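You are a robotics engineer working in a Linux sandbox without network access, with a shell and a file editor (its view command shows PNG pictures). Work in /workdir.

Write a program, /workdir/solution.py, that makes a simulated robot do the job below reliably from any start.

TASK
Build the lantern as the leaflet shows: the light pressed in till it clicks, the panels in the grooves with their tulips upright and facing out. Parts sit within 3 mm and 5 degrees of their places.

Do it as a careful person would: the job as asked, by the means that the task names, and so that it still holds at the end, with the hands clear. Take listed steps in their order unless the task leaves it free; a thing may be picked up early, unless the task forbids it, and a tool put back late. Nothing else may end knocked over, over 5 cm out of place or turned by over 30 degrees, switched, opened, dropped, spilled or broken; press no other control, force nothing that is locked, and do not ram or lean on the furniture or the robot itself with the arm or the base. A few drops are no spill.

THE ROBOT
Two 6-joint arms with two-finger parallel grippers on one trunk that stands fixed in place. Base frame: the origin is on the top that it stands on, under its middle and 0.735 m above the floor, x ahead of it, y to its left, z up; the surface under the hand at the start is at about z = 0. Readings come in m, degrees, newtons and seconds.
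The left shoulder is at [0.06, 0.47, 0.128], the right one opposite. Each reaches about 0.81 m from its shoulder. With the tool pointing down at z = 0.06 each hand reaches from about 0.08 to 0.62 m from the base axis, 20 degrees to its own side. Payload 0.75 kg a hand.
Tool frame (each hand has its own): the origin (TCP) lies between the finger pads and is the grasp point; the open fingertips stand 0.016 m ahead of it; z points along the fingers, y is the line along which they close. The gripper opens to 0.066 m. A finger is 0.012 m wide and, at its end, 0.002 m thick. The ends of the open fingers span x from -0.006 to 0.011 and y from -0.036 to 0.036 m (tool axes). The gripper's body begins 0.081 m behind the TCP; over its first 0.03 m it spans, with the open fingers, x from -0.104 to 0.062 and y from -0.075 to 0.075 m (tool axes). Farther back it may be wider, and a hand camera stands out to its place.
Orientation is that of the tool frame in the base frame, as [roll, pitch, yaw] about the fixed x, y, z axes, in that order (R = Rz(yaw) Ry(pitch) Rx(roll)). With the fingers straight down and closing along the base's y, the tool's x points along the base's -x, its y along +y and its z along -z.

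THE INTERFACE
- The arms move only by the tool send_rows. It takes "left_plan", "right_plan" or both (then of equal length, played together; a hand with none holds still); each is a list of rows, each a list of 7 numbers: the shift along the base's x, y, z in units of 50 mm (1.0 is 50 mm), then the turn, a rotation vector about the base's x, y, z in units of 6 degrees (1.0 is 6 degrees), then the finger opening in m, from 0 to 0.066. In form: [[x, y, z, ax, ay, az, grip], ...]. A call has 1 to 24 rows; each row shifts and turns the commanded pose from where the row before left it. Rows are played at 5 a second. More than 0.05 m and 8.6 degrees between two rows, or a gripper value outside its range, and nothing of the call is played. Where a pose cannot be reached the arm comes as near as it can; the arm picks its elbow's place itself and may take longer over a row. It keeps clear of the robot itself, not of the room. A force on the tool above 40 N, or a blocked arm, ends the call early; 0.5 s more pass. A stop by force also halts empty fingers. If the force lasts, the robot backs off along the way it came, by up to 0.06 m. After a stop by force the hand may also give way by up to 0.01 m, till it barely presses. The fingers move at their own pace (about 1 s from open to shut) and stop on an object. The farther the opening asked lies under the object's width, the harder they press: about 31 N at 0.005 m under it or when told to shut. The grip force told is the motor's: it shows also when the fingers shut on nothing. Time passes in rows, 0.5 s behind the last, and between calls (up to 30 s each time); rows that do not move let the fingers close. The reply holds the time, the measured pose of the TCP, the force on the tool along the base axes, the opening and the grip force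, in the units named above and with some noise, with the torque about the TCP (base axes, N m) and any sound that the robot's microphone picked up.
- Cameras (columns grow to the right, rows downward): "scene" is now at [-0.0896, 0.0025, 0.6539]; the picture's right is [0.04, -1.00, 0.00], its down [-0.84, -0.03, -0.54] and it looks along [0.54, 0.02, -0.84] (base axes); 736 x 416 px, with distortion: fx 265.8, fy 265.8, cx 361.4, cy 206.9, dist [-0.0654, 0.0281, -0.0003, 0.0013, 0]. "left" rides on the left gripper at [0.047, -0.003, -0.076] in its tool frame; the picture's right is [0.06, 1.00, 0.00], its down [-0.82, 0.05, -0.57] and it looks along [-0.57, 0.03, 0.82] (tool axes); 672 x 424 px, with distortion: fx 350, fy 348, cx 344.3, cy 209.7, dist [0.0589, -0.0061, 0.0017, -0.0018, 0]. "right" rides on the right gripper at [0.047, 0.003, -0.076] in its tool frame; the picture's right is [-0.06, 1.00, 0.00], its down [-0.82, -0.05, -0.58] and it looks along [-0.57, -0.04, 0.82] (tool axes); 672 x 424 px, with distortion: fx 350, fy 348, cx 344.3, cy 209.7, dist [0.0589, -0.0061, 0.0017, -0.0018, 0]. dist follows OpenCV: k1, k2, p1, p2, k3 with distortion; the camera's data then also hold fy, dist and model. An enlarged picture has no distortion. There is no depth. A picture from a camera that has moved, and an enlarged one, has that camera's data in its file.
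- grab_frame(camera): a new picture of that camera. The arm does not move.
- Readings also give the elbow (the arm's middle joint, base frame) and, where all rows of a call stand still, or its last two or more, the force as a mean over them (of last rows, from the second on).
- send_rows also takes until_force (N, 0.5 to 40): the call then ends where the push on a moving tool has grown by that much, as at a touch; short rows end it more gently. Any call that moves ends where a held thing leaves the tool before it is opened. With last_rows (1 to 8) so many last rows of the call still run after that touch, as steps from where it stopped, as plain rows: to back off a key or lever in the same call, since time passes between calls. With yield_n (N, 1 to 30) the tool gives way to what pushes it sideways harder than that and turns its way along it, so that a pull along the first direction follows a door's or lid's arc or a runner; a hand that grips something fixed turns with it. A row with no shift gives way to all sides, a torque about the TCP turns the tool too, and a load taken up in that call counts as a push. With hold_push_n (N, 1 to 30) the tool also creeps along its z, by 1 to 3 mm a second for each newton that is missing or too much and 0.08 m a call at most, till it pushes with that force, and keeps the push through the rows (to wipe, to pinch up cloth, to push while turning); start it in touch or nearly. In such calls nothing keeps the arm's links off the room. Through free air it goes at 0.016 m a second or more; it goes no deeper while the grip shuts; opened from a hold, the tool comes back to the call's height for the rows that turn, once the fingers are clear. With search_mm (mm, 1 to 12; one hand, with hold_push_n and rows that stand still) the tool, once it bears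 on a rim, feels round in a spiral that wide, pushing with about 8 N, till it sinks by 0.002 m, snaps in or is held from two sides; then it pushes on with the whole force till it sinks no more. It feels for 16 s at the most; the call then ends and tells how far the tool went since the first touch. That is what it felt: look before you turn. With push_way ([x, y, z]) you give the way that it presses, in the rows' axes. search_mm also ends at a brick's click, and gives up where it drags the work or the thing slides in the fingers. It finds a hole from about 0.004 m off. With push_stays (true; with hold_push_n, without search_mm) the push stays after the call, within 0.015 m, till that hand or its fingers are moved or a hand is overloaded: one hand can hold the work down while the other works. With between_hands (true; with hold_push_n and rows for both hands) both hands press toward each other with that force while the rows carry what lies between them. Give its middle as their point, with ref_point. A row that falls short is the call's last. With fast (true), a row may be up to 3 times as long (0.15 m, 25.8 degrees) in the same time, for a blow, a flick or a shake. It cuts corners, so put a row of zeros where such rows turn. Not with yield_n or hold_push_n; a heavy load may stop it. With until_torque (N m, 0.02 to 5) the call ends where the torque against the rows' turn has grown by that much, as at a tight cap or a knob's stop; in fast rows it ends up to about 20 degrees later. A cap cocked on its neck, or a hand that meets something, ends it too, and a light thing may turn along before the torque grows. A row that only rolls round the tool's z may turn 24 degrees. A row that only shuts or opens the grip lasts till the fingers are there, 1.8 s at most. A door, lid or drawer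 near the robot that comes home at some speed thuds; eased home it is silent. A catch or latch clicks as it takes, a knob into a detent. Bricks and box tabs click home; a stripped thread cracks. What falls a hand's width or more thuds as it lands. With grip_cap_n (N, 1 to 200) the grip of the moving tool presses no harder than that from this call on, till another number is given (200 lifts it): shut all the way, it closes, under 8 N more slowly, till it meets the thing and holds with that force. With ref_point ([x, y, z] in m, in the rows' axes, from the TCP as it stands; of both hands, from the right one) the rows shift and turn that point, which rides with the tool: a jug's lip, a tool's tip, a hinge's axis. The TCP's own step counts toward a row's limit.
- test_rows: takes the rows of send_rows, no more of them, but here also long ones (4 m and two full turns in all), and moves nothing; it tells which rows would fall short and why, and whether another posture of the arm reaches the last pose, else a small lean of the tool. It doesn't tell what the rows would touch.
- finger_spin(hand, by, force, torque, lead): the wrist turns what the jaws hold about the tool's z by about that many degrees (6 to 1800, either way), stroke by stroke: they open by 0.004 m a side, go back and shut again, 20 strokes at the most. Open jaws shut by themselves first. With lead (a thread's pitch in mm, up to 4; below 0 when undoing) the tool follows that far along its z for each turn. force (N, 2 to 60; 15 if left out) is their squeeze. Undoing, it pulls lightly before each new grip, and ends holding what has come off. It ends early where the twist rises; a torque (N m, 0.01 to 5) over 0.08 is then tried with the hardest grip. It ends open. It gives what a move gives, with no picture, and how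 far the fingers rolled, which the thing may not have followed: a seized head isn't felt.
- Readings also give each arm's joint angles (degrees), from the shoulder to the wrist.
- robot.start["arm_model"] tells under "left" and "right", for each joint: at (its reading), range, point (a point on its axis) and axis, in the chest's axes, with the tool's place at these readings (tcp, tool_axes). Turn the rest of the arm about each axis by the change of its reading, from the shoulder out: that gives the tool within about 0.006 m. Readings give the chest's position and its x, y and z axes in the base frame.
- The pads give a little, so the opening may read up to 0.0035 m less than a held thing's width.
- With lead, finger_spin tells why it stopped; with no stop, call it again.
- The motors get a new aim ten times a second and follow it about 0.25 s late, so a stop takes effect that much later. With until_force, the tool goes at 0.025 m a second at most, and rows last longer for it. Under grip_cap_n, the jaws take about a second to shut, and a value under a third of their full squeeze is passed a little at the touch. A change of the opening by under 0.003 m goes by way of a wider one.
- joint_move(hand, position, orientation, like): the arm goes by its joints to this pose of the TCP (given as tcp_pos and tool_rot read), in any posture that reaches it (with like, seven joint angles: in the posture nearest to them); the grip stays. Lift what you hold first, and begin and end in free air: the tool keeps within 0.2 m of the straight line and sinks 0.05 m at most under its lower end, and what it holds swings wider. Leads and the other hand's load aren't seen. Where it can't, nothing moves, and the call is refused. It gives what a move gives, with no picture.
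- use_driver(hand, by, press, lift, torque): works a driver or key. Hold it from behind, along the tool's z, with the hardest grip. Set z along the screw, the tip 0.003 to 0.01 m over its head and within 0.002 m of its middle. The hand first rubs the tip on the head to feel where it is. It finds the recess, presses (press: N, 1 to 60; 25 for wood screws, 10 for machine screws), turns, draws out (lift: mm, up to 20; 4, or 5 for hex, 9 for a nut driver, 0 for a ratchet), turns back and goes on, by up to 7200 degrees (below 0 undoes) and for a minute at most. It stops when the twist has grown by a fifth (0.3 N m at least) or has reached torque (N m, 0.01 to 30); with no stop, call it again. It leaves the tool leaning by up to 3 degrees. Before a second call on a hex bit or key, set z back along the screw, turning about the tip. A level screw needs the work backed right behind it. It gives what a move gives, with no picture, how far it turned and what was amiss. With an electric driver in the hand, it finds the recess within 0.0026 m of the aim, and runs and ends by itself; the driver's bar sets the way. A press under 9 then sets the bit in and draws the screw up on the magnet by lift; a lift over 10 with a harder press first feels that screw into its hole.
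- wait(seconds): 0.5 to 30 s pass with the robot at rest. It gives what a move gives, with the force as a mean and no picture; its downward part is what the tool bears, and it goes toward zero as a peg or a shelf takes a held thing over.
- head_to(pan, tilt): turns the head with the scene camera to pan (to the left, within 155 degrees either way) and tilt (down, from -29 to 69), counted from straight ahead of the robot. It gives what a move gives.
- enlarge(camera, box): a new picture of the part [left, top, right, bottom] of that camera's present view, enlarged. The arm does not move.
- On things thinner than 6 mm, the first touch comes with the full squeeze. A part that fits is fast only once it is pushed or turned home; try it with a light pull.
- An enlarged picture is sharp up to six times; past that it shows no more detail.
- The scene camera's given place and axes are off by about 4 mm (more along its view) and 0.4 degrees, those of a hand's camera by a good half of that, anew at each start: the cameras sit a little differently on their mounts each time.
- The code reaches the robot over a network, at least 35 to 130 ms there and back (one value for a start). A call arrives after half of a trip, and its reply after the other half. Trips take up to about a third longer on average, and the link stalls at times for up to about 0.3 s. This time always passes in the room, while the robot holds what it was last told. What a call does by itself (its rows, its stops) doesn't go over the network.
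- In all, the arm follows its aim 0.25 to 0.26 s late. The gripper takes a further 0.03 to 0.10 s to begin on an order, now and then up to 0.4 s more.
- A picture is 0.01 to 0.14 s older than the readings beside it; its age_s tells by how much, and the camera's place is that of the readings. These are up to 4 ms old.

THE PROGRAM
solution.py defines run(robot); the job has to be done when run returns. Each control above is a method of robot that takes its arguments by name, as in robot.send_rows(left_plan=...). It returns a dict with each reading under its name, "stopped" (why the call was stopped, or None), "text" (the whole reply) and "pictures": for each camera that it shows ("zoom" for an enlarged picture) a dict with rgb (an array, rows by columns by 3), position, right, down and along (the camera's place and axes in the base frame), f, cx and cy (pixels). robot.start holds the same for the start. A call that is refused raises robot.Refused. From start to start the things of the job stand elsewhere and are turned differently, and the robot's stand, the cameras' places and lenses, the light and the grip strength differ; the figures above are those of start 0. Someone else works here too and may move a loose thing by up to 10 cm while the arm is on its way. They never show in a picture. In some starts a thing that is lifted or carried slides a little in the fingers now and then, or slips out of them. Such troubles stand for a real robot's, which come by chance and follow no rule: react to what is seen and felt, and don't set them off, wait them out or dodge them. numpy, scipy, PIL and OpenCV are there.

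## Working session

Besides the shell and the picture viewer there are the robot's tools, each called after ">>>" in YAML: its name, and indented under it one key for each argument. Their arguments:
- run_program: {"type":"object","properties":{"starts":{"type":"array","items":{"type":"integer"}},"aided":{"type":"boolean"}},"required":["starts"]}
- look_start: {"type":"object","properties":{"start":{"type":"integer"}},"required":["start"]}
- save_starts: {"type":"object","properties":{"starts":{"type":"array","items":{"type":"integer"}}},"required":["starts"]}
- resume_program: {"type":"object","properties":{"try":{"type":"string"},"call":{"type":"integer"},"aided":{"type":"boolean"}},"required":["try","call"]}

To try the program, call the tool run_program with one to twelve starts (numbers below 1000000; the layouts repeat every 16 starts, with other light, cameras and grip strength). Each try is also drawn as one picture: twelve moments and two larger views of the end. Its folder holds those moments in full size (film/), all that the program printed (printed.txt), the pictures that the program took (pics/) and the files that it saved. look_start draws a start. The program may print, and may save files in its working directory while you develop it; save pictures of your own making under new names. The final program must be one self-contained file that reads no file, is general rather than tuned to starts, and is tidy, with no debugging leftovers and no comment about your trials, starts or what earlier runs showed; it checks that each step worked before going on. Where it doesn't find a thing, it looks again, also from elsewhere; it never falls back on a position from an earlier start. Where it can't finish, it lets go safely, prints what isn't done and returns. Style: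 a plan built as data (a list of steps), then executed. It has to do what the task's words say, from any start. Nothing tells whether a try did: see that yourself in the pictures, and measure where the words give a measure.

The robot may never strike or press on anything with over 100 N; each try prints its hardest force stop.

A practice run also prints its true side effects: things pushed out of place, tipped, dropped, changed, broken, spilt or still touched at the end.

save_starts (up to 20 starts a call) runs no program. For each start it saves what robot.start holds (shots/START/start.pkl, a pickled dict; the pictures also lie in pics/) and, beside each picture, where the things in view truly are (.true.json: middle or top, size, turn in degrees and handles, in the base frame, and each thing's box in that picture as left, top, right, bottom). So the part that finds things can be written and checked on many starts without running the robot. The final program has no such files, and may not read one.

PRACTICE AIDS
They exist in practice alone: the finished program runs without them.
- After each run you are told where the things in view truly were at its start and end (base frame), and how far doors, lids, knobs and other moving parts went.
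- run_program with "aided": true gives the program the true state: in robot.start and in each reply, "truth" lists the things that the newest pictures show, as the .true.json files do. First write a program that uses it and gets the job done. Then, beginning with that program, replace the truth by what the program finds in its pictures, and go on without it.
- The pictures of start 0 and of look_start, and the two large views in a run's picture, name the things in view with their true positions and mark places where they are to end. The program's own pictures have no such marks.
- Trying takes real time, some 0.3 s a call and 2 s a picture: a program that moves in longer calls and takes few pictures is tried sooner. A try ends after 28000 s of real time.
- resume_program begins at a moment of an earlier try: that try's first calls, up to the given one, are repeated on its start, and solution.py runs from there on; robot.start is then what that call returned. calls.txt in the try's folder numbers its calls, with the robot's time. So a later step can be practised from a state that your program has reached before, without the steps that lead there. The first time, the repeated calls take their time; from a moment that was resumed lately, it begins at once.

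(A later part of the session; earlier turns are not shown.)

```bash
cd /workdir && cat src/i_work.py; cat devrun.py e1.py
```

```text
# ---------------------------------------------------------------- handling the parts
class Spot:
    """A place in the lantern (mm, degrees): a position that is then turned about the middle to its side, how deep
    the part sinks into it, and the turns of the part that all fit."""

    def __init__(self, position, depth, side=0, turns=(0,)):
        self.places = [pose(yaw=side) @ pose(np.array(position) * MM, yaw=yaw) for yaw in turns]
        self.depth = depth * MM


class Builder(Planner):
    """Takes the parts and fits them."""

    def __init__(self, robot):
        super().__init__(robot)
        self.move = None  # the move that is under way

    def seat(self, spot):
        return Seat(self.thing("plinth"), spot.places, spot.depth)

    def loose(self, name):
        return [body for body in self.things if body.name == name and body not in self.fitted]

    @staticmethod
    def sits(part, seat):
        """The place of the seat in which the part was last seen, or None."""
        for place in seat.places:
            off = gap(seat.base.where @ place, part.where)
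            if norm(off[:3]) < 2.7 and norm(off[3:5] if part.name == "light" else off[3:]) < 4.5:
                return place
        return None

    def guides(self, part, goal):
        """The fitted parts that guide this one into its place."""
        name, reach = {"panel": ("post", 0.07), "frame": ("post", 0.1), "lid": ("frame", 0.02)}.get(part.name, ("", 0))
        return [other for other in self.fitted if other.name == name and norm(other.where[:2, 3] - goal[:2, 3]) < reach]

    def guided(self, part, base, place):
        """The place as the guiding parts offer it, where they truly stand."""
        guides = self.guides(part, base.where @ place)
        if not guides:
            return base.where @ place
        plinth = self.thing("plinth").where
        marks = np.array([(0, 0, POST)] if len(guides) > 1 else [(*corner, 0) for corner in square(WINDOW)]) * MM
        meant = np.vstack([apply(plinth @ self.fitted[guide], marks) for guide in guides]) @ [1, 1j, 0]
        seen = np.vstack([apply(guide.where, marks) for guide in guides]) @ [1, 1j, 0]
        shift, yaw = (seen.mean() - meant.mean()) / MM, np.angle(np.vdot(meant - meant.mean(), seen), deg=True)
        return nudged(base.where @ place, [shift.real, shift.imag, 0, 0, 0, yaw])

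    def choose(self, name, spot, via):
        """The best move of a loose part to the spot or, where that is out of easy reach, to the spot `via`."""
        parts = self.loose(name)
        move = self.best_move(parts, self.seat(spot))
        if via and (move is None or move.cost > 6) and all(self.sits(part, self.seat(via)) is None for part in parts):
            move = self.best_move(parts, self.seat(via)) or move
        if move is None:
            raise Trouble(f"no arm can bring a {name} to its place")
        return move

    def take(self, move):
        """Grips the part and lifts it clear."""
        arm, part, handling = move.arm, move.part, HANDLING[move.part.name]
        P('take',part.name,move.arm.side,move.cost,move.start.round(),move.end.round())
        self.move, before = move, part.where
        self.tried.append(move)
        self.park(self.other(arm))
        self.travel(arm, arm.line(move.start, backed(arm.tool_at(move.start)))[-1], handling.opening)
        part.doubt = part.doubt + self.play_of(part, 0.7)
        if self.observe([part], [arm])[0] < SEEN or norm(gap(before, part.where)) > 8:
            raise Trouble(f"the {part.name} is no longer where it was")
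        target = part.where @ move.grip
        arm.move(backed(target, 0.025))
        arm.move(target, 0.008)
        if arm.trim(target) > 4 * MM:
            raise Trouble(f"the hand does not get round the {part.name}")
        arm.set_grip(0.0)
        if not handling.fills(arm.opening):
            raise Trouble(f"the fingers missed the {part.name}")
        arm.load, arm.hold = part, inverse(arm.tool) @ part.where
        level = part.where[2, 3] + lift_from(move.origin.depth)
        for _ in range(3):
            arm.move(raised(arm.tool, level - part.where[2, 3]), 0.005)
            self.check_load(arm)
            if part.where[2, 3] > level - 0.01:
                self.travel(arm, self.hoisted(arm, arm.joints))
                return
        raise Trouble(f"the {part.name} does not come free")

    def check_load(self, arm, watchers=(), guides=(), focus=None, play=1.5):
        """Finds how the part truly sits in the hand."""
        before, arm.load.doubt = arm.load.where, self.play_of(arm.load, play)
        for guide in guides:
            guide.doubt = doubt_of(0.4, tilt=0.4)
        looks = (self.observe([arm.load, *guides], [arm, *watchers], points)[0] > SEEN for points in (focus, None))
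        if not HANDLING[arm.load.name].fills(arm.opening) or not any(looks):
            raise Trouble(f"the {arm.load.name} is not in the hand as it should be")
        if norm(gap(before, arm.load.where)[3:]) > 12:
            raise Trouble(f"the {arm.load.name} has turned in the fingers")

    def post_watcher(self, worker, points, postures):
        """Takes the idle hand to where its camera sees the points, out of the worker's way; returns it in a list."""
        arm, middle = self.other(worker), points.mean(0)
        busy = [body for joints in postures for body in worker.bodies(joints)]
        self.fixtures += busy
        options = []
        for joints in itertools.islice(self.standpoints(arm, middle, (0.22, 0.27, 0.32), (0, -30, 30, -55, 55), (35, 50, 20)), 14):
            eye = (arm.tool_at(joints) @ arm.mount)[:3, 3]
            blind = np.any([hidden(points, eye, body) for body in busy[:5] + self.things], axis=0).mean()
            shading = np.any([hidden(points, self.head.where[:3, 3], body) for body in arm.bodies(joints)], axis=0).mean()
            alike = unit(eye - middle) @ unit(self.head.where[:3, 3] - middle)
            options.append((2 * blind + 2 * shading + 2 * norm(eye - middle) + alike ** 2 + (joints[3] / 110) ** 2, joints))
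        del self.fixtures[-len(busy):]
        for _, joints in sorted(options, key=lambda option: option[0])[:3]:
            if self.route(arm, joints):
                self.travel(arm, joints)
                return [arm]
        return []

    def reachable(self, arm, seat):
        """The place of the seat that the arm best reaches with the part as it holds it, and its posture there."""
        options = []
        for place in seat.places:
            joints, strain = self.posture(arm, seat.base.where @ place @ inverse(arm.hold), seat.depth + OVER, 0)
            if joints is not None:
                options.append((strain + 0.01 * norm(joints - self.move.end), place, joints))
        return next(((place, joints) for _, place, joints in sorted(options, key=lambda option: option[0])
                     if self.room(arm, arm.load, joints, seat.depth + OVER) > -1 * MM), (None, None))

    def put(self, arm, seats):
        """Carries the part to the first of the seats that the arm reaches, leads it in and lets go."""
        part, handling = arm.load, HANDLING[arm.load.name]
        for seat in seats:
            place, end = self.reachable(arm, seat)
            if place is not None:
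                break
        else:
            raise Trouble(f"the {part.name} can't be held over its place")
        goal = seat.base.where @ place
        self.travel(arm, self.hoisted(arm, arm.line(end, raised(arm.tool_at(end), seat.depth + OVER))[-1]))
        corners = part.shape.corners()
        rim = apply(raised(goal, seat.depth), corners * [1, 1, 0] + handling.tip)
        rim += (rim - rim.mean(0)) * 0.01 / np.abs(corners[:, :2]).max() + np.where(corners[:, 2:] > 0.005, 0.012, 0.002) * UP
        watchers = self.post_watcher(arm, rim, [arm.joints, end])
        guides, focus = self.guides(part, goal), np.vstack([around(point, 0.022) for point in rim])
        if not self.track(self.thing("plinth")):
            raise Trouble("the plinth is no longer where it was")
        self.check_load(arm, watchers, guides, np.vstack([focus, extent(part)]), 2.5)
        self.enter(arm, seat, place, lambda: self.check_load(arm, watchers, guides, focus, 0.8))
        self.push_home(arm, seat, place)
        self.let_go(arm)
        part.where, part.doubt = seat.base.where @ place, self.play_of(part, 0.5) + doubt_of(0, 2)
        if self.observe([part], [arm, *watchers])[0] < SEEN:
            raise Trouble(f"the {part.name} does not sit in its place")
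        P('  DONE',gap(seat.base.where@place,part.where).round(1),self.heard)

    @staticmethod
    def heights(part, goal):
        """How high the corners of the part's tip are over their places."""
        corners = part.shape.corners() * [1, 1, 0] + HANDLING[part.name].tip
        return (apply(part.where, corners) - apply(goal, corners))[:, 2]

    def enter(self, arm, seat, place, look):
        """Gets the tip of the held part into the seat's mouth, lifting it off and aiming anew after each miss."""
        part, handling, bias = arm.load, HANDLING[arm.load.name], np.zeros(3)

        def mouth():
            return raised(self.guided(part, seat.base, place), seat.depth)

        for _ in range(8):
            landing = arm.path_to(shifted(mouth(), -bias) @ inverse(arm.hold))[-1]
            hover = arm.tool_at(landing + arm.swing(landing, (PEG + 3 if part.name == "panel" else 6) * MM))
            arm.move(hover, 0.006)
            arm.trim(hover, apply(arm.hold, handling.tip), handling.leeway)
            held = apply(arm.hold, handling.tip)
            look()
            if norm(apply(arm.hold, handling.tip) - held) > 2.5 * MM:
                continue
            arm.stab(shifted(mouth(), -bias) @ inverse(arm.hold), apply(arm.hold, handling.tip), 7 * MM,
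                     np.multiply(handling.leeway, [0.3, 0.3, 0.3, 1, 1, 1]))
            look()
            miss = apply(part.where, handling.tip) - apply(mouth(), handling.tip)
            P('  stab',gap(mouth()@pose(handling.tip),part.where@pose(handling.tip)).round(1),arm.force)
            if self.heights(part, mouth()).max() < -2 * MM or (seat.depth < 3 * MM and (
                    miss[2] < 1.3 * MM - seat.depth or norm(miss * [1, 1, 0.5]) < 0.7 * MM)):
                return
            bias = np.clip(bias + 0.5 * miss * [1, 1, 0], -2 * MM, 2 * MM)
        raise Trouble(f"the {part.name} does not go in")

    def push_home(self, arm, seat, place):
        """Leads the held part down till it is home or sinks no more."""
        part, stalls = arm.load, 0
        height = self.heights(part, seat.base.where @ place).mean()
        while height > 1.5 * MM and stalls < 2 and seat.depth > 3 * MM:
            aimed = max(height - 0.025, -0.001 - 0.005 * stalls)
            arm.follow(arm.path_to(raised(self.guided(part, seat.base, place), aimed) @ inverse(arm.hold), 0.004), touching=True)
            P('  push',aimed/MM,gap(self.guided(part,seat.base,place),part.where).round(1),arm.force)
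            before, height = height, self.heights(part, seat.base.where @ place).mean()
            stalls += before - height < 1 * MM
        if height > 8 * MM:
            raise Trouble(f"the {part.name} has jammed")

    @staticmethod
    def let_go(arm):
        """Eases the hand, opens it and takes it away from the part."""
        handling = HANDLING[arm.load.name]
        arm.follow([arm.joints], touching=True)
        arm.load = None
        arm.set_grip(handling.opening)
        arm.move(backed(arm.tool), 0.008)

    def withdraw(self, arm):
        """Takes a hand, with what it still holds, out of whatever it is close to. A part that has left the hand is
        first looked for at the nearer end of its way."""
        part = arm.load
        if part and not HANDLING[part.name].fills(arm.opening):
            ends = [seat.base.where @ place for seat in (self.move.origin, self.move.seat) for place in seat.places]
            arm.load, part.where = None, min(ends, key=lambda end: norm(gap(part.where, end)))
            part.doubt = self.play_of(part, 2.0)
        if arm.load:
            path = arm.line(arm.joints, raised(arm.tool, self.sunk(part) + 0.012), 0.005)
        else:
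            if arm.grip == 0:
                arm.set_grip(min(Arm.OPEN, max(arm.opening + 0.012, HANDLING[self.move.part.name].opening)))
            path = self.clearance(arm, [arm.joints]) < 0.012 and arm.line(arm.joints, backed(arm.tool), 0.008)
        if path:
            arm.glide(path)

    def recover(self):
        """Gets the hands clear after a mishap, and finds out where the things are now."""
        for arm in self.arms:
            self.withdraw(arm)
        for arm in sorted(self.arms, key=lambda one: one.load is not None):
            self.park(arm)
        if self.surveyed:
            self.review([part for name in HANDLING for part in self.loose(name) if all(part is not arm.load for arm in self.arms)])

    # the kinds of step
    def fit(self, name, spot, via=None):
        """Brings a part of this kind to the spot."""
        for _ in range(4):
            if self.move and self.move.arm.load:
                self.check_load(self.move.arm, play=3.0)
            else:
                for part in self.loose(name):
                    place = self.sits(part, self.seat(spot))
                    if place is not None:
                        self.fitted[part] = place
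                        return
                self.take(self.choose(name, spot, via))
            self.put(self.move.arm, [self.move.seat, self.move.origin])
        raise Trouble(f"the {name} does not stay in its place")

    def press(self, name, spot):
        """Presses on the middle of a part that lies over the spot till it clicks in."""
        part, seat = self.thing(name), self.seat(spot)
        if not self.track(seat.base):
            raise Trouble("the plinth is no longer where it was")
        top = apply(part.where, UP * LIGHT_HEIGHT * MM)
        options = [(arm, grip_at(top / MM, heading, tilt, 0, 16), tilt / 10)
                   for arm in self.arms for heading in ROUND for tilt in (0, 15, 30)]
        arm, tool, _ = min(options, key=lambda option: self.posture(option[0], option[1], 0.03)[1] + option[2])
        above = self.posture(arm, raised(tool, 0.02), 0)[0]
        if above is None:
            raise Trouble(f"no arm reaches the {name}")
        self.park(self.other(arm))
        self.travel(arm, above, 0.008)
        arm.move(raised(tool, 0.008))
        arm.trim(raised(tool, 0.008))
        for depth in range(8, 44, 4):
            if "snap" in self.heard or arm.force[2] > 34:
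                break
            arm.follow(arm.path_to(raised(tool, -depth * MM), 0.004 if depth == 8 else 0.1), touching=True)
            P('  press',depth,gap(tool,arm.tool).round(1),arm.force,self.heard)
        arm.move(raised(tool, 0.03))
        arm.set_grip(Arm.OPEN)
        part.where, part.doubt = seat.base.where @ seat.places[0], self.play_of(part, 0.5) + doubt_of(0, 3)
        seen = self.observe([part], [arm])[0] > SEEN and self.sits(part, seat) is not None
        if not seen or ("snap" not in self.heard and self.heights(part, seat.base.where @ seat.places[0]).mean() > 1.5 * MM):
            raise Trouble(f"the {name} has not clicked in")
        P('  DONE',gap(seat.base.where@seat.places[0],part.where).round(1),self.heard)
        self.fitted[part] = seat.places[0]

    def inspect(self):
        """Takes the hands away and checks that the parts that can be seen from outside still sit in their places."""
        for arm in self.arms:
            self.park(arm)
        plinth = self.thing("plinth")
        if not self.track(plinth):
            raise Trouble("the plinth is no longer where it was")
        for part in self.fitted:
            part.doubt = self.play_of(part, 0.4)
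        for part, score in zip(self.fitted, self.observe(list(self.fitted))):
            if self.match.count(part) > 80 and (score < SEEN or self.sits(part, Seat(plinth, [self.fitted[part]], 0)) is None):
                raise Trouble(f"a {part.name} is out of its place")

    def give_up(self):
        """Puts back what is still held, and takes the hands away."""
        for arm in self.arms:
            with contextlib.suppress(Trouble):
                self.withdraw(arm)
                if arm.load:
                    self.put(arm, [self.move.origin])
            with contextlib.suppress(Trouble):
                if arm.load:
                    self.set_down(arm)
                self.park(arm)

    def set_down(self, arm):
        """Lowers the held part straight down till something bears it, and lets go."""
        for _ in range(30):
            before = arm.tool
            arm.follow(arm.path_to(raised(before, -0.012), 0.004), touching=True)
            if before[2, 3] - arm.tool[2, 3] < 0.004:
                break
        self.let_go(arm)

import resource, pickle, time, traceback, io, base64, zlib
np.set_printoptions(precision=2,suppress=True,linewidth=200)
def P(*a): print(*[round(float(x),2) if isinstance(x,(float,np.floating)) else x for x in a],file=open('out.txt','a'))
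class Recorder:
    def __init__(s,robot):
        s.r=robot;s.start=robot.start;s.Refused=robot.Refused;s.n=0;s.f=open('log.pkl','wb');s.keep('start',{},robot.start)
    def keep(s,name,kw,rep):
        d=dict(rep);d['pictures']={k:{a:b for a,b in v.items() if a!='rgb'} for k,v in (rep.get('pictures') or {}).items()}
        pickle.dump((name,kw,d),s.f);s.f.flush()
    def __getattr__(s,name):
        def f(**kw):
            s.n+=1;t=time.time();rep=getattr(s.r,name)(**kw);s.keep(name,kw,dict(rep,wall=(t,time.time())));return rep
        return f
class Pk(pickle.Pickler):
    def persistent_id(s,o):
        if type(o).__name__ in('Recorder','Replay'): return 'ROBOT'
        if isinstance(o,np.ndarray) and o.size>100000: return 'BIG'
        if isinstance(o,(type,type(P))) and globals().get(o.__name__) is o: return o.__name__
class Un(pickle.Unpickler):
    def persistent_load(s,k): return s.robot if k=='ROBOT' else None if k=='BIG' else globals()[k]
def dump(o,name): Pk(open(name,'wb')).dump(o)
def undump(data,robot):
    u=Un(io.BytesIO(data));u.robot=robot;return u.load()
def overlay(view,bodies,scenery=(),col=(0,255,255)):
    im=view.rgb.copy()
    for b in bodies:
        t=Trace(view,b,scenery,spacing=4)
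        for u,v in np.round(t.pixels()).astype(int): im[v:v+1,u:u+1]=col;im[v+1,u]=col;im[v,u+1]=col
    return im
def shot(name,ims):
    h=max(i.shape[0] for i in ims);w=max(i.shape[1] for i in ims);cols=min(2,len(ims))
    o=np.zeros((h*((len(ims)+cols-1)//cols),w*cols,3),np.uint8)
    for k,i in enumerate(ims): o[(k//cols)*h:(k//cols)*h+i.shape[0],(k%cols)*w:(k%cols)*w+i.shape[1]]=i
    cv2.imwrite(name+'.jpg',o[...,::-1],[cv2.IMWRITE_JPEG_QUALITY,92])
def spy(cls):
    obs=cls.observe
    def observe(s,targets,arms=(),focus=None,views=()):
        w=[b.where for b in targets];t=[a.tool for a in arms];t0=time.process_time();r=obs(s,targets,arms,focus,views)
        P('  obs',s.robot.n,*[f'{b.name} {x:.2f} {gap(v,b.where).round(1)}' for b,v,x in zip(targets,w,r)],*[f'{a.side[0]}{gap(x,a.tool).round(1)}' for a,x in zip(arms,t)],'%.1fs'%(time.process_time()-t0))
        if type(s.robot).__name__=='Recorder':
            ims=[]
            for v in s.views:
                v2=copy.copy(v);v2.rgb=overlay(v,[b for b in s.landmarks() if b not in targets],s.things,(255,0,255));ims.append(overlay(v2,targets,s.things))
            shot('o%03d'%s.robot.n,ims)
        return r
    cls.observe=observe
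    st=Arm.trim
    def trim(s,target,point=(0,0,0),*a,**k):
        e=lambda:((apply(s.tool,point)-apply(target,point))/MM).round(1);e0=e();n=s.rig.robot.n;r=st(s,target,point,*a,**k)
        P('  trim',n,e0,'->',e(),gap(target,s.tool)[3:].round(1),s.rig.robot.n-n);return r
    Arm.trim=trim
spy(Watcher)
def wrapped(robot): return Recorder(robot) if type(robot).__name__!='Replay' else robot
def check(rig): dump(rig,f'state_{rig.robot.n}.pkl');P('state',rig.robot.n,resource.getrusage(0).ru_maxrss//1024,'MB')
def resumed(robot):
    robot=wrapped(robot);rig=undump(zlib.decompress(base64.b64decode(STATE)),robot)
    if type(robot).__name__=='Recorder': robot.n=CALL
    return rig
def run(robot):
    if 'STATE' in globals(): rig=resumed(robot)
    else: rig=Builder(wrapped(robot));rig.k=0
    rec=Builder.recover
    def recover(s): check(s);rec(s)
    Builder.recover=recover
    try:
        if globals().get('RECOVER'): rig.recover()
        for step in plan()[rig.k:globals().get('LAST')]:
            P('STEP',step[0])
            if not carry_out(rig,*step): P('GIVE UP');rig.give_up();return
            rig.k+=1;check(rig)
        P('ALL DONE')
    except Exception: P(traceback.format_exc()[-700:])
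```

```bash
cd /workdir && cat synth.py; cat e3.py; cat ed.py; cat s.sh o.sh; nproc; free -g; df -h . | tail -1
```

```text
from dev import *
class Fake:
    def __init__(s,k): s.start=pickle.load(open(f'/workdir/shots/{k%16}/start.pkl','rb'))
EXTRA={8:{'puck light':[{'centre':[.53,-.263,.019],'yaw':0}]},3:{'lantern lid':[{'centre':[.495,-.472,.027],'yaw':-132}]}}
def synth(k,cls=None):
    rig=(cls or Planner)(Fake(k));T=truth(k);T={**EXTRA.get(k,{}),**T};pl=T['lantern plinth'][0]['centre'];d=doubt_of(.3)
    add=lambda n,sh,w:rig.things.append(Body(n,sh,w,d))
    add('leaflet',leaflet_shape(),pose([pl[0]+.21,T['lantern leaflet'][0]['centre'][1],0]))
    add('plinth',plinth_shape(),pose([*pl[:2],.028]))
    b=pose([pl[0]+.05,pl[1]+.28,0]);add('post board',post_board_shape(),b)
    for (x,y),yaw in zip(RACK_POSTS,(-90,180,0,0)): add('post',post_shape(),b@pose(np.array([x,y,25])*MM,yaw=yaw))
    pb=T['panel board'][0];b=pose([*pb['centre'][:2],0],yaw=pb['yaw']+90);add('panel board',panel_board_shape(),b)
    for (x,y) in RACK_PANELS: add('panel',panel_shape(),b@pose(np.array([x,y,9])*MM,turn([0,3,0])))
    add('frame',frame_shape(),pose([pl[0]+.095,pl[1]+.28,.021]))
    t=T['puck light'][0];add('light',light_shape(),pose(np.array(t['centre'])-[0,0,.014]))
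    t=T['lantern lid'][0];add('lid',lid_shape(),pose(np.array(t['centre'])-[0,0,.011],yaw=t['yaw']))
    for yaw,o in((-90,.615-pl[1]),(0,pl[0]+.43)):
        w=Shape();w.solid((o/MM,-2000,-100),(2000,2000,2000));rig.fixtures.append(Body('wall',w,pose(yaw=yaw)))
    for a in rig.arms: a.joints=a.aim=np.array([5.0,-22,85,0,105,0])
    return rig
Arm.permits=lambda s,q:True
def show(m):
    t=m.arm.tool_at(m.end);return '%s%.1f t%d'%(m.arm.side[0],m.cost,round(180-tilt_of(t)))
if __name__=='__main__':
  for k in map(int,sys.argv[1:]):
    rig=synth(k,Builder);o=[];t0=time.time()
    for st in plan():
        if st[1] is not Builder.fit: continue
        for _ in range(2):
            try: m=rig.choose(st[2],st[3],st[4] if len(st)>4 else None)
            except Trouble: o.append('NONE');break
            m.part.where=m.arm.tool_at(m.end)@inverse(m.grip);o.append(st[2][:2]+' '+show(m))
            p=rig.sits(m.part,rig.seat(st[3]))
            if p is not None: rig.fitted[m.part]=p;break
    print(k,'|'.join(o),'%.0fs'%(time.time()-t0),flush=True)
# fault injection (aided runs only; the truth is used just to pick the faults)
FAULTS={(445,-531):[('post',1,'drop',(.07,0)),('panel',1,'slip'),('frame',1,'drop',(-.03,.1))],
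 (307,-455):[('post',2,'drop',(-.07,-.03)),('frame',1,'drop',(0,.22))],
 (206,-458):[('post',4,'drop',(0,.12)),('panel',2,'slip')],
 (290,-384):[('post',3,'plinth',(.05,-.06)),('panel',3,'slip'),('frame',1,'drop',(-.07,.02))],
 (214,-401):[('light',1,'drop',(.05,-.06)),('post',1,'slip'),('panel',2,'quit')],
 (149,-358):[('post',2,'quit')]}
_run=run
def run(robot):
    puck=[t['centre'] for t in robot.start['truth'] if t['name']=='puck light'] if isinstance(robot.start['truth'],list) else [t['centre'] for t in robot.start['truth']['things'] if t['name']=='puck light']
    faults=FAULTS[min(FAULTS,key=lambda k:norm(np.array(k)*MM-puck[0][:2]))];P('faults',faults)
    take,hoisted,count=Builder.take,Builder.hoisted,{}
    def take2(s,move):
        n=move.part.name;count[n]=count.get(n,0)+1;f=next((f for f in faults if f[:2]==(n,count[n])),None);arm=move.arm
        if f and f[2]=='slip': Builder.hoisted=lambda s,a,q:q
        try: take(s,move)
        finally: Builder.hoisted=hoisted
        if not f: return
        P('FAULT',s.robot.n,f)
        if f[2]=='quit': s.give_up();raise ValueError('quit')
        if f[2]=='plinth':
            for b in [s.thing('plinth'),*s.fitted]: b.where=shifted(b.where,[*f[3],0])
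            raise Trouble('injected')
        if f[2]=='drop':
            arm.move(shifted(arm.tool,[*f[3],0]));arm.move(raised(arm.tool,-.025))
        arm.grip=.066;s.robot.send_rows(**{arm.side+'_plan':[[0,0,0,0,0,0,HANDLING[n].width+.004]]*2})
        load,arm.load=arm.load,None
        if f[2]=='drop': arm.set_grip(.066);arm.move(backed(arm.tool,.06))
        arm.set_grip(0);arm.load=load;load.where=arm.tool@arm.hold
        raise Trouble('injected')
    Builder.take=take2;_run(robot)
def sub(p,*pairs):
    p='/workdir/src/'+p+'.py';s=open(p).read()
    for a,b in pairs:
        assert s.count(a)==1,(p,a,s.count(a));s=s.replace(a,b)
    open(p,'w').write(s)
def between(p,a,b,new):
    p='/workdir/src/'+p+'.py';s=open(p).read();assert s.count(a)==1,(a,s.count(a))
    i=s.index(a);j=s.index(b,i+len(a)) if b else len(s);open(p,'w').write(s[:i]+new+s[j:])
#!/bin/bash
for d in /workdir/runs/$1*; do b=$(basename $d); echo "== $b stabs $(grep -c stab $d/out.txt) last: $(grep STEP $d/out.txt | tail -1)"; /workdir/o.sh $b | grep -E "^(TROUBLE|GIVE|ALL|[A-Za-z]*Error)" | cut -c1-170; done
#!/bin/bash
d=/workdir/runs/$1; [ -d $d ] || d=$(ls -d /workdir/runs/${1}* | head -1); sed 's/  */ /g; s/ [lr]\[.*//; s/\[ /[/g' $d/out.txt | cut -c1-200
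2
               total        used        free      shared  buff/cache   available
Mem:               3           0           3           0           0           3
Swap:              0           0           0
/dev/vda        252G  7.5G   74G  10% /
```

```bash
cd /workdir && export OMP_NUM_THREADS=1 && (timeout 550 python3 synth.py 0 1 2 3 4 5 6 7 > o1.txt 2>&1 & timeout 550 python3 synth.py 8 9 10 11 12 13 14 15 > o2.txt 2>&1; wait); cat o1.txt o2.txt
```

```text
0 li r2.1 t0|po l2.0 t50|po l1.8 t45|po r1.8 t50|po l2.0 t50|pa r2.7 t30|pa r2.0 t20|pa r0.9 t0|pa r1.1 t0|fr l3.7 t20|li r0.6 t0 18s
1 li r4.3 t12|po l2.1 t50|po l2.0 t40|po l1.6 t45|po l2.4 t30|pa r1.9 t20|pa l2.4 t30|pa r1.9 t20|pa r1.1 t10|pa r1.2 t0|fr l1.8 t0|li r0.6 t0 61s
2 li r1.6 t0|po l2.0 t50|po l1.8 t45|po l1.8 t50|po l2.0 t40|pa r2.7 t30|pa r2.0 t20|pa r0.9 t0|pa r1.1 t0|fr l3.7 t20|li r0.6 t0 16s
3 li r1.9 t0|po l2.0 t50|po l1.8 t45|po l1.8 t50|po l2.0 t40|pa r2.7 t30|pa r2.0 t20|pa r0.9 t0|pa r1.1 t0|fr l3.7 t20|li r0.6 t0 18s
4 li r2.0 t0|po l2.0 t50|po l1.8 t45|po l1.8 t50|po l2.0 t40|pa r2.7 t30|pa r2.0 t20|pa r0.9 t0|pa r1.1 t0|fr l3.7 t20|li r0.6 t0 17s
5 li r3.1 t7|po l2.0 t50|po l1.8 t45|po r1.8 t50|po l2.0 t50|pa r2.7 t30|pa r2.0 t20|pa r0.9 t0|pa r1.1 t0|fr l3.7 t20|li r0.6 t0 44s
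6 li r2.3 t0|po l1.4 t50|po l2.1 t40|po l1.4 t50|po l1.4 t50|pa r3.7 t40|pa l2.3 t30|pa r3.7 t40|pa r2.1 t30|pa r3.5 t20|fr l1.8 t0|li r1.7 t15 24s
7 li r1.6 t0|po l2.0 t50|po l1.8 t45|po r1.8 t50|po l2.0 t50|pa r2.7 t30|pa r2.0 t20|pa r0.9 t0|pa r1.1 t0|fr l3.7 t20|li r0.6 t0 11s
8 li r2.7 t0|po l1.4 t50|po l2.1 t40|po l1.4 t50|po l1.4 t50|pa r3.7 t40|pa l2.3 t30|pa r3.7 t40|pa r2.1 t30|pa r3.3 t30|fr l1.8 t0|li r1.7 t15 26s
9 li r2.0 t0|po l2.0 t50|po l1.8 t45|po l1.8 t50|po l2.0 t40|pa r2.7 t30|pa r2.0 t20|pa r0.9 t0|pa r1.1 t0|fr l3.7 t20|li r0.6 t0 23s
10 li r1.9 t0|po l2.0 t50|po l1.8 t45|po r1.8 t50|po l2.0 t50|pa r2.7 t30|pa r2.0 t20|pa r0.9 t0|pa r1.1 t0|fr l3.7 t20|li r0.6 t0 19s
11 li r1.5 t0|po l2.0 t50|po l1.8 t45|po r1.8 t50|po l2.0 t50|pa r2.7 t30|pa r2.0 t20|pa r0.9 t0|pa r1.1 t0|fr l3.7 t20|li r0.6 t0 16s
12 li r2.5 t0|po l1.9 t50|po l2.0 t45|po r1.6 t50|po l1.9 t45|pa r2.6 t30|pa l3.3 t40|pa r2.6 t30|pa r1.5 t10|pa r1.8 t10|fr l2.1 t0|li r1.4 t15 29s
13 li r1.5 t0|po l2.0 t50|po l1.8 t45|po l1.8 t50|po l2.0 t40|pa r2.7 t30|pa r2.0 t20|pa r0.9 t0|pa r1.1 t0|fr l3.7 t20|li r0.6 t0 20s
14 li r1.7 t0|po l2.0 t50|po l1.8 t45|po r1.8 t50|po l2.0 t50|pa r2.7 t30|pa r2.0 t20|pa r0.9 t0|pa r1.1 t0|fr l3.7 t20|li r0.7 t0 14s
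15 li r3.2 t7|po l1.4 t50|po l2.1 t40|po l1.4 t50|po l1.4 t50|pa r3.7 t40|pa l2.3 t30|pa r3.7 t40|pa r2.1 t30|pa r3.3 t20|fr l1.8 t0|li r1.8 t15 37s
```

```bash
cd /workdir && mkdir -p old/src_027b && cp src/* old/src_027b/ && awk 'length>120 {print FILENAME":"FNR": "length}' src/*.py | wc -l; python3 -c "import pyflakes; print(pyflakes.__version__)"; python3 -c "import pycodestyle"; awk 'length>120 {print FILENAME":"FNR":"$0}' src/*.py | cut -c1-190
```

```text
34
src/c_view.py:86:        """The same view with only those edges that an earlier one from there lacks, and that lie on none of the bodies."""
src/c_view.py:126:        keep[keep] = view.shows((world - 2 * MM * sight)[keep], [other for other in scenery if other.shape is not body.shape], margin)
src/c_view.py:206:            local = points @ (turns @ axes).astype(np.float32) + ((shifts + about - view.place[:3, 3]) @ axes).astype(np.float32)
src/e_arm.py:67:        moment = sum(mass * np.cross(axes, centre - points)[:, 2] * (np.arange(6) < count) for count, mass, centre in masses)
src/e_arm.py:149:        found += [joints - [0, lift, bend, 0, 0, 0] for lift, bend in ((0, 15), (0, 35), (12, 0), (12, 20), (28, 0), (28, 20))]
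src/e_arm.py:235:        change[free] = np.linalg.lstsq(np.vstack([slope, 0.15 * np.eye(len(free))]), np.r_[miss, np.zeros(len(free))], rcond=None)[0]
src/e_arm.py:246:            change = min(choices, key=lambda choice: choice[1] - 0.5 * np.count_nonzero(np.abs(choice[0][:3]) > 0.25))[0]
src/f_rig.py:27:        self.fixtures = [Body("mast", mast, pose())] + [Body("foot", foot, pose(arm.chain.shoulder * [1, 1, 0], yaw=yaw))
src/f_rig.py:59:        return np.r_[middle - half, middle + half].round().astype(int).tolist() if half[0] < 0.36 * lens.size[0] else None
src/f_rig.py:93:            links = np.vstack([np.linspace(points[2], points[4], 14), np.linspace(points[4], apply(tool, (0, 0, -0.15)), 3)])
src/g_eyes.py:104:            wall.solid((out[4 + np.median(wood[:, :-8] - wood[:, 8:], axis=0).argmax()] / MM, -2000, -100), (2000, 2000, 2000))
src/g_eyes.py:119:            fit = Fit([view], [Body(mark.name, mark.shape, mark.where) for mark in marks], self.things, {hand: arm.tool})
src/g_eyes.py:138:    def standpoints(self, arm, point, ranges=(0.24, 0.28, 0.33), headings=(0, -20, 20, -40, 40), tilts=(15, 0, 30, -15, 45)):
src/g_eyes.py:169:                slides = size * np.array([[*across, 0, 0, 0], [*along, 0, 0, 0], [*np.cross(closing, lever) * np.radians(1), *closing]])
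src/g_eyes.py:187:                best = max(best, (fit.score(body) - 0.02 * wider, guess, body.where, body.doubt), key=lambda item: item[0])
src/g_eyes.py:261:            for share, ranges, headings in ((0.5, (0.33, 0.3, 0.27), (30 * outward, 0)), (1.0, (0.26, 0.22, 0.3), (0, 20, -20)),
src/g_eyes.py:264:                if self.look_from(arm, point + (share == 0) * np.array([-0.04, 0, 0.05]), ranges=ranges, headings=headings):
src/g_eyes.py:368:        return any(self.confirm(body) for looks, arms in self.comb(views, near) for body in self.adopt(name, looks, arms, allowed))
src/h_plan.py:9:        self.grips, self.width, self.opening, self.tip, self.leeway = grips, width * MM, opening * MM, UP * tip * MM, leeway
src/h_plan.py:28:    "post": Handling([(abs(tilt - 50) / 15 + (height - 70) / 25 + (depth - 5) / 3, grip_at((0, 0, height), heading, tilt, roll, depth))
src/h_plan.py:32:    "panel": Handling([(tilt / 25 + abs(along) / 40, grip_at((0, along * np.sign(heading), PANEL_HEIGHT - 14), heading, tilt, roll, 6))
src/h_plan.py:118:        yield sum(old.part is part and old.arm is arm and np.abs(old.start - move.start).max() < 8 for old in self.tried)
src/h_plan.py:134:            origin = Seat(Body("table", where=pose()), [part.where @ pose(yaw=yaw) for yaw in LOOKALIKES.get(part.name, [0])],
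src/h_plan.py:136:            moves += [Move(cost, part, origin, seat, arm, grip) for arm in self.arms for cost, grip in HANDLING[part.name].grips]
src/i_work.py:107:        for joints in itertools.islice(self.standpoints(arm, middle, (0.22, 0.27, 0.32), (0, -30, 30, -55, 55), (35, 50, 20)), 14):
src/i_work.py:110:            shading = np.any([hidden(points, self.head.where[:3, 3], body) for body in arm.bodies(joints)], axis=0).mean()
src/i_work.py:112:            options.append((2 * blind + 2 * shading + 2 * norm(eye - middle) + alike ** 2 + (joints[3] / 110) ** 2, joints))
src/i_work.py:143:        rim += (rim - rim.mean(0)) * 0.01 / np.abs(corners[:, :2]).max() + np.where(corners[:, 2:] > 0.005, 0.012, 0.002) * UP
src/i_work.py:196:            arm.follow(arm.path_to(raised(self.guided(part, seat.base, place), aimed) @ inverse(arm.hold), 0.004), touching=True)
src/i_work.py:236:            self.review([part for name in HANDLING for part in self.loose(name) if all(part is not arm.load for arm in self.arms)])
src/i_work.py:279:        if not seen or ("snap" not in self.heard and self.heights(part, seat.base.where @ seat.places[0]).mean() > 1.5 * MM):
src/i_work.py:294:            if self.match.count(part) > 80 and (score < SEEN or self.sits(part, Seat(plinth, [self.fitted[part]], 0)) is None):
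src/y_main.py:12:            ("lay the light in its recess", Builder.fit, "light", Spot((0, 0, -CATCH_DEPTH), CATCH_DEPTH, turns=ROUND[::3])),
src/y_main.py:16:            *[(f"slide in the {where} panel", Builder.fit, "panel", grooves(side), where == "left" and grooves(panels["far"]))Traceback (most recent call last):
  File "<string>", line 1, in <module>
    import pyflakes; print(pyflakes.__version__)
    ^^^^^^^^^^^^^^^
ModuleNotFoundError: No module named 'pyflakes'
Traceback (most recent call last):
  File "<string>", line 1, in <module>
    import pycodestyle
ModuleNotFoundError: No module named 'pycodestyle'
```

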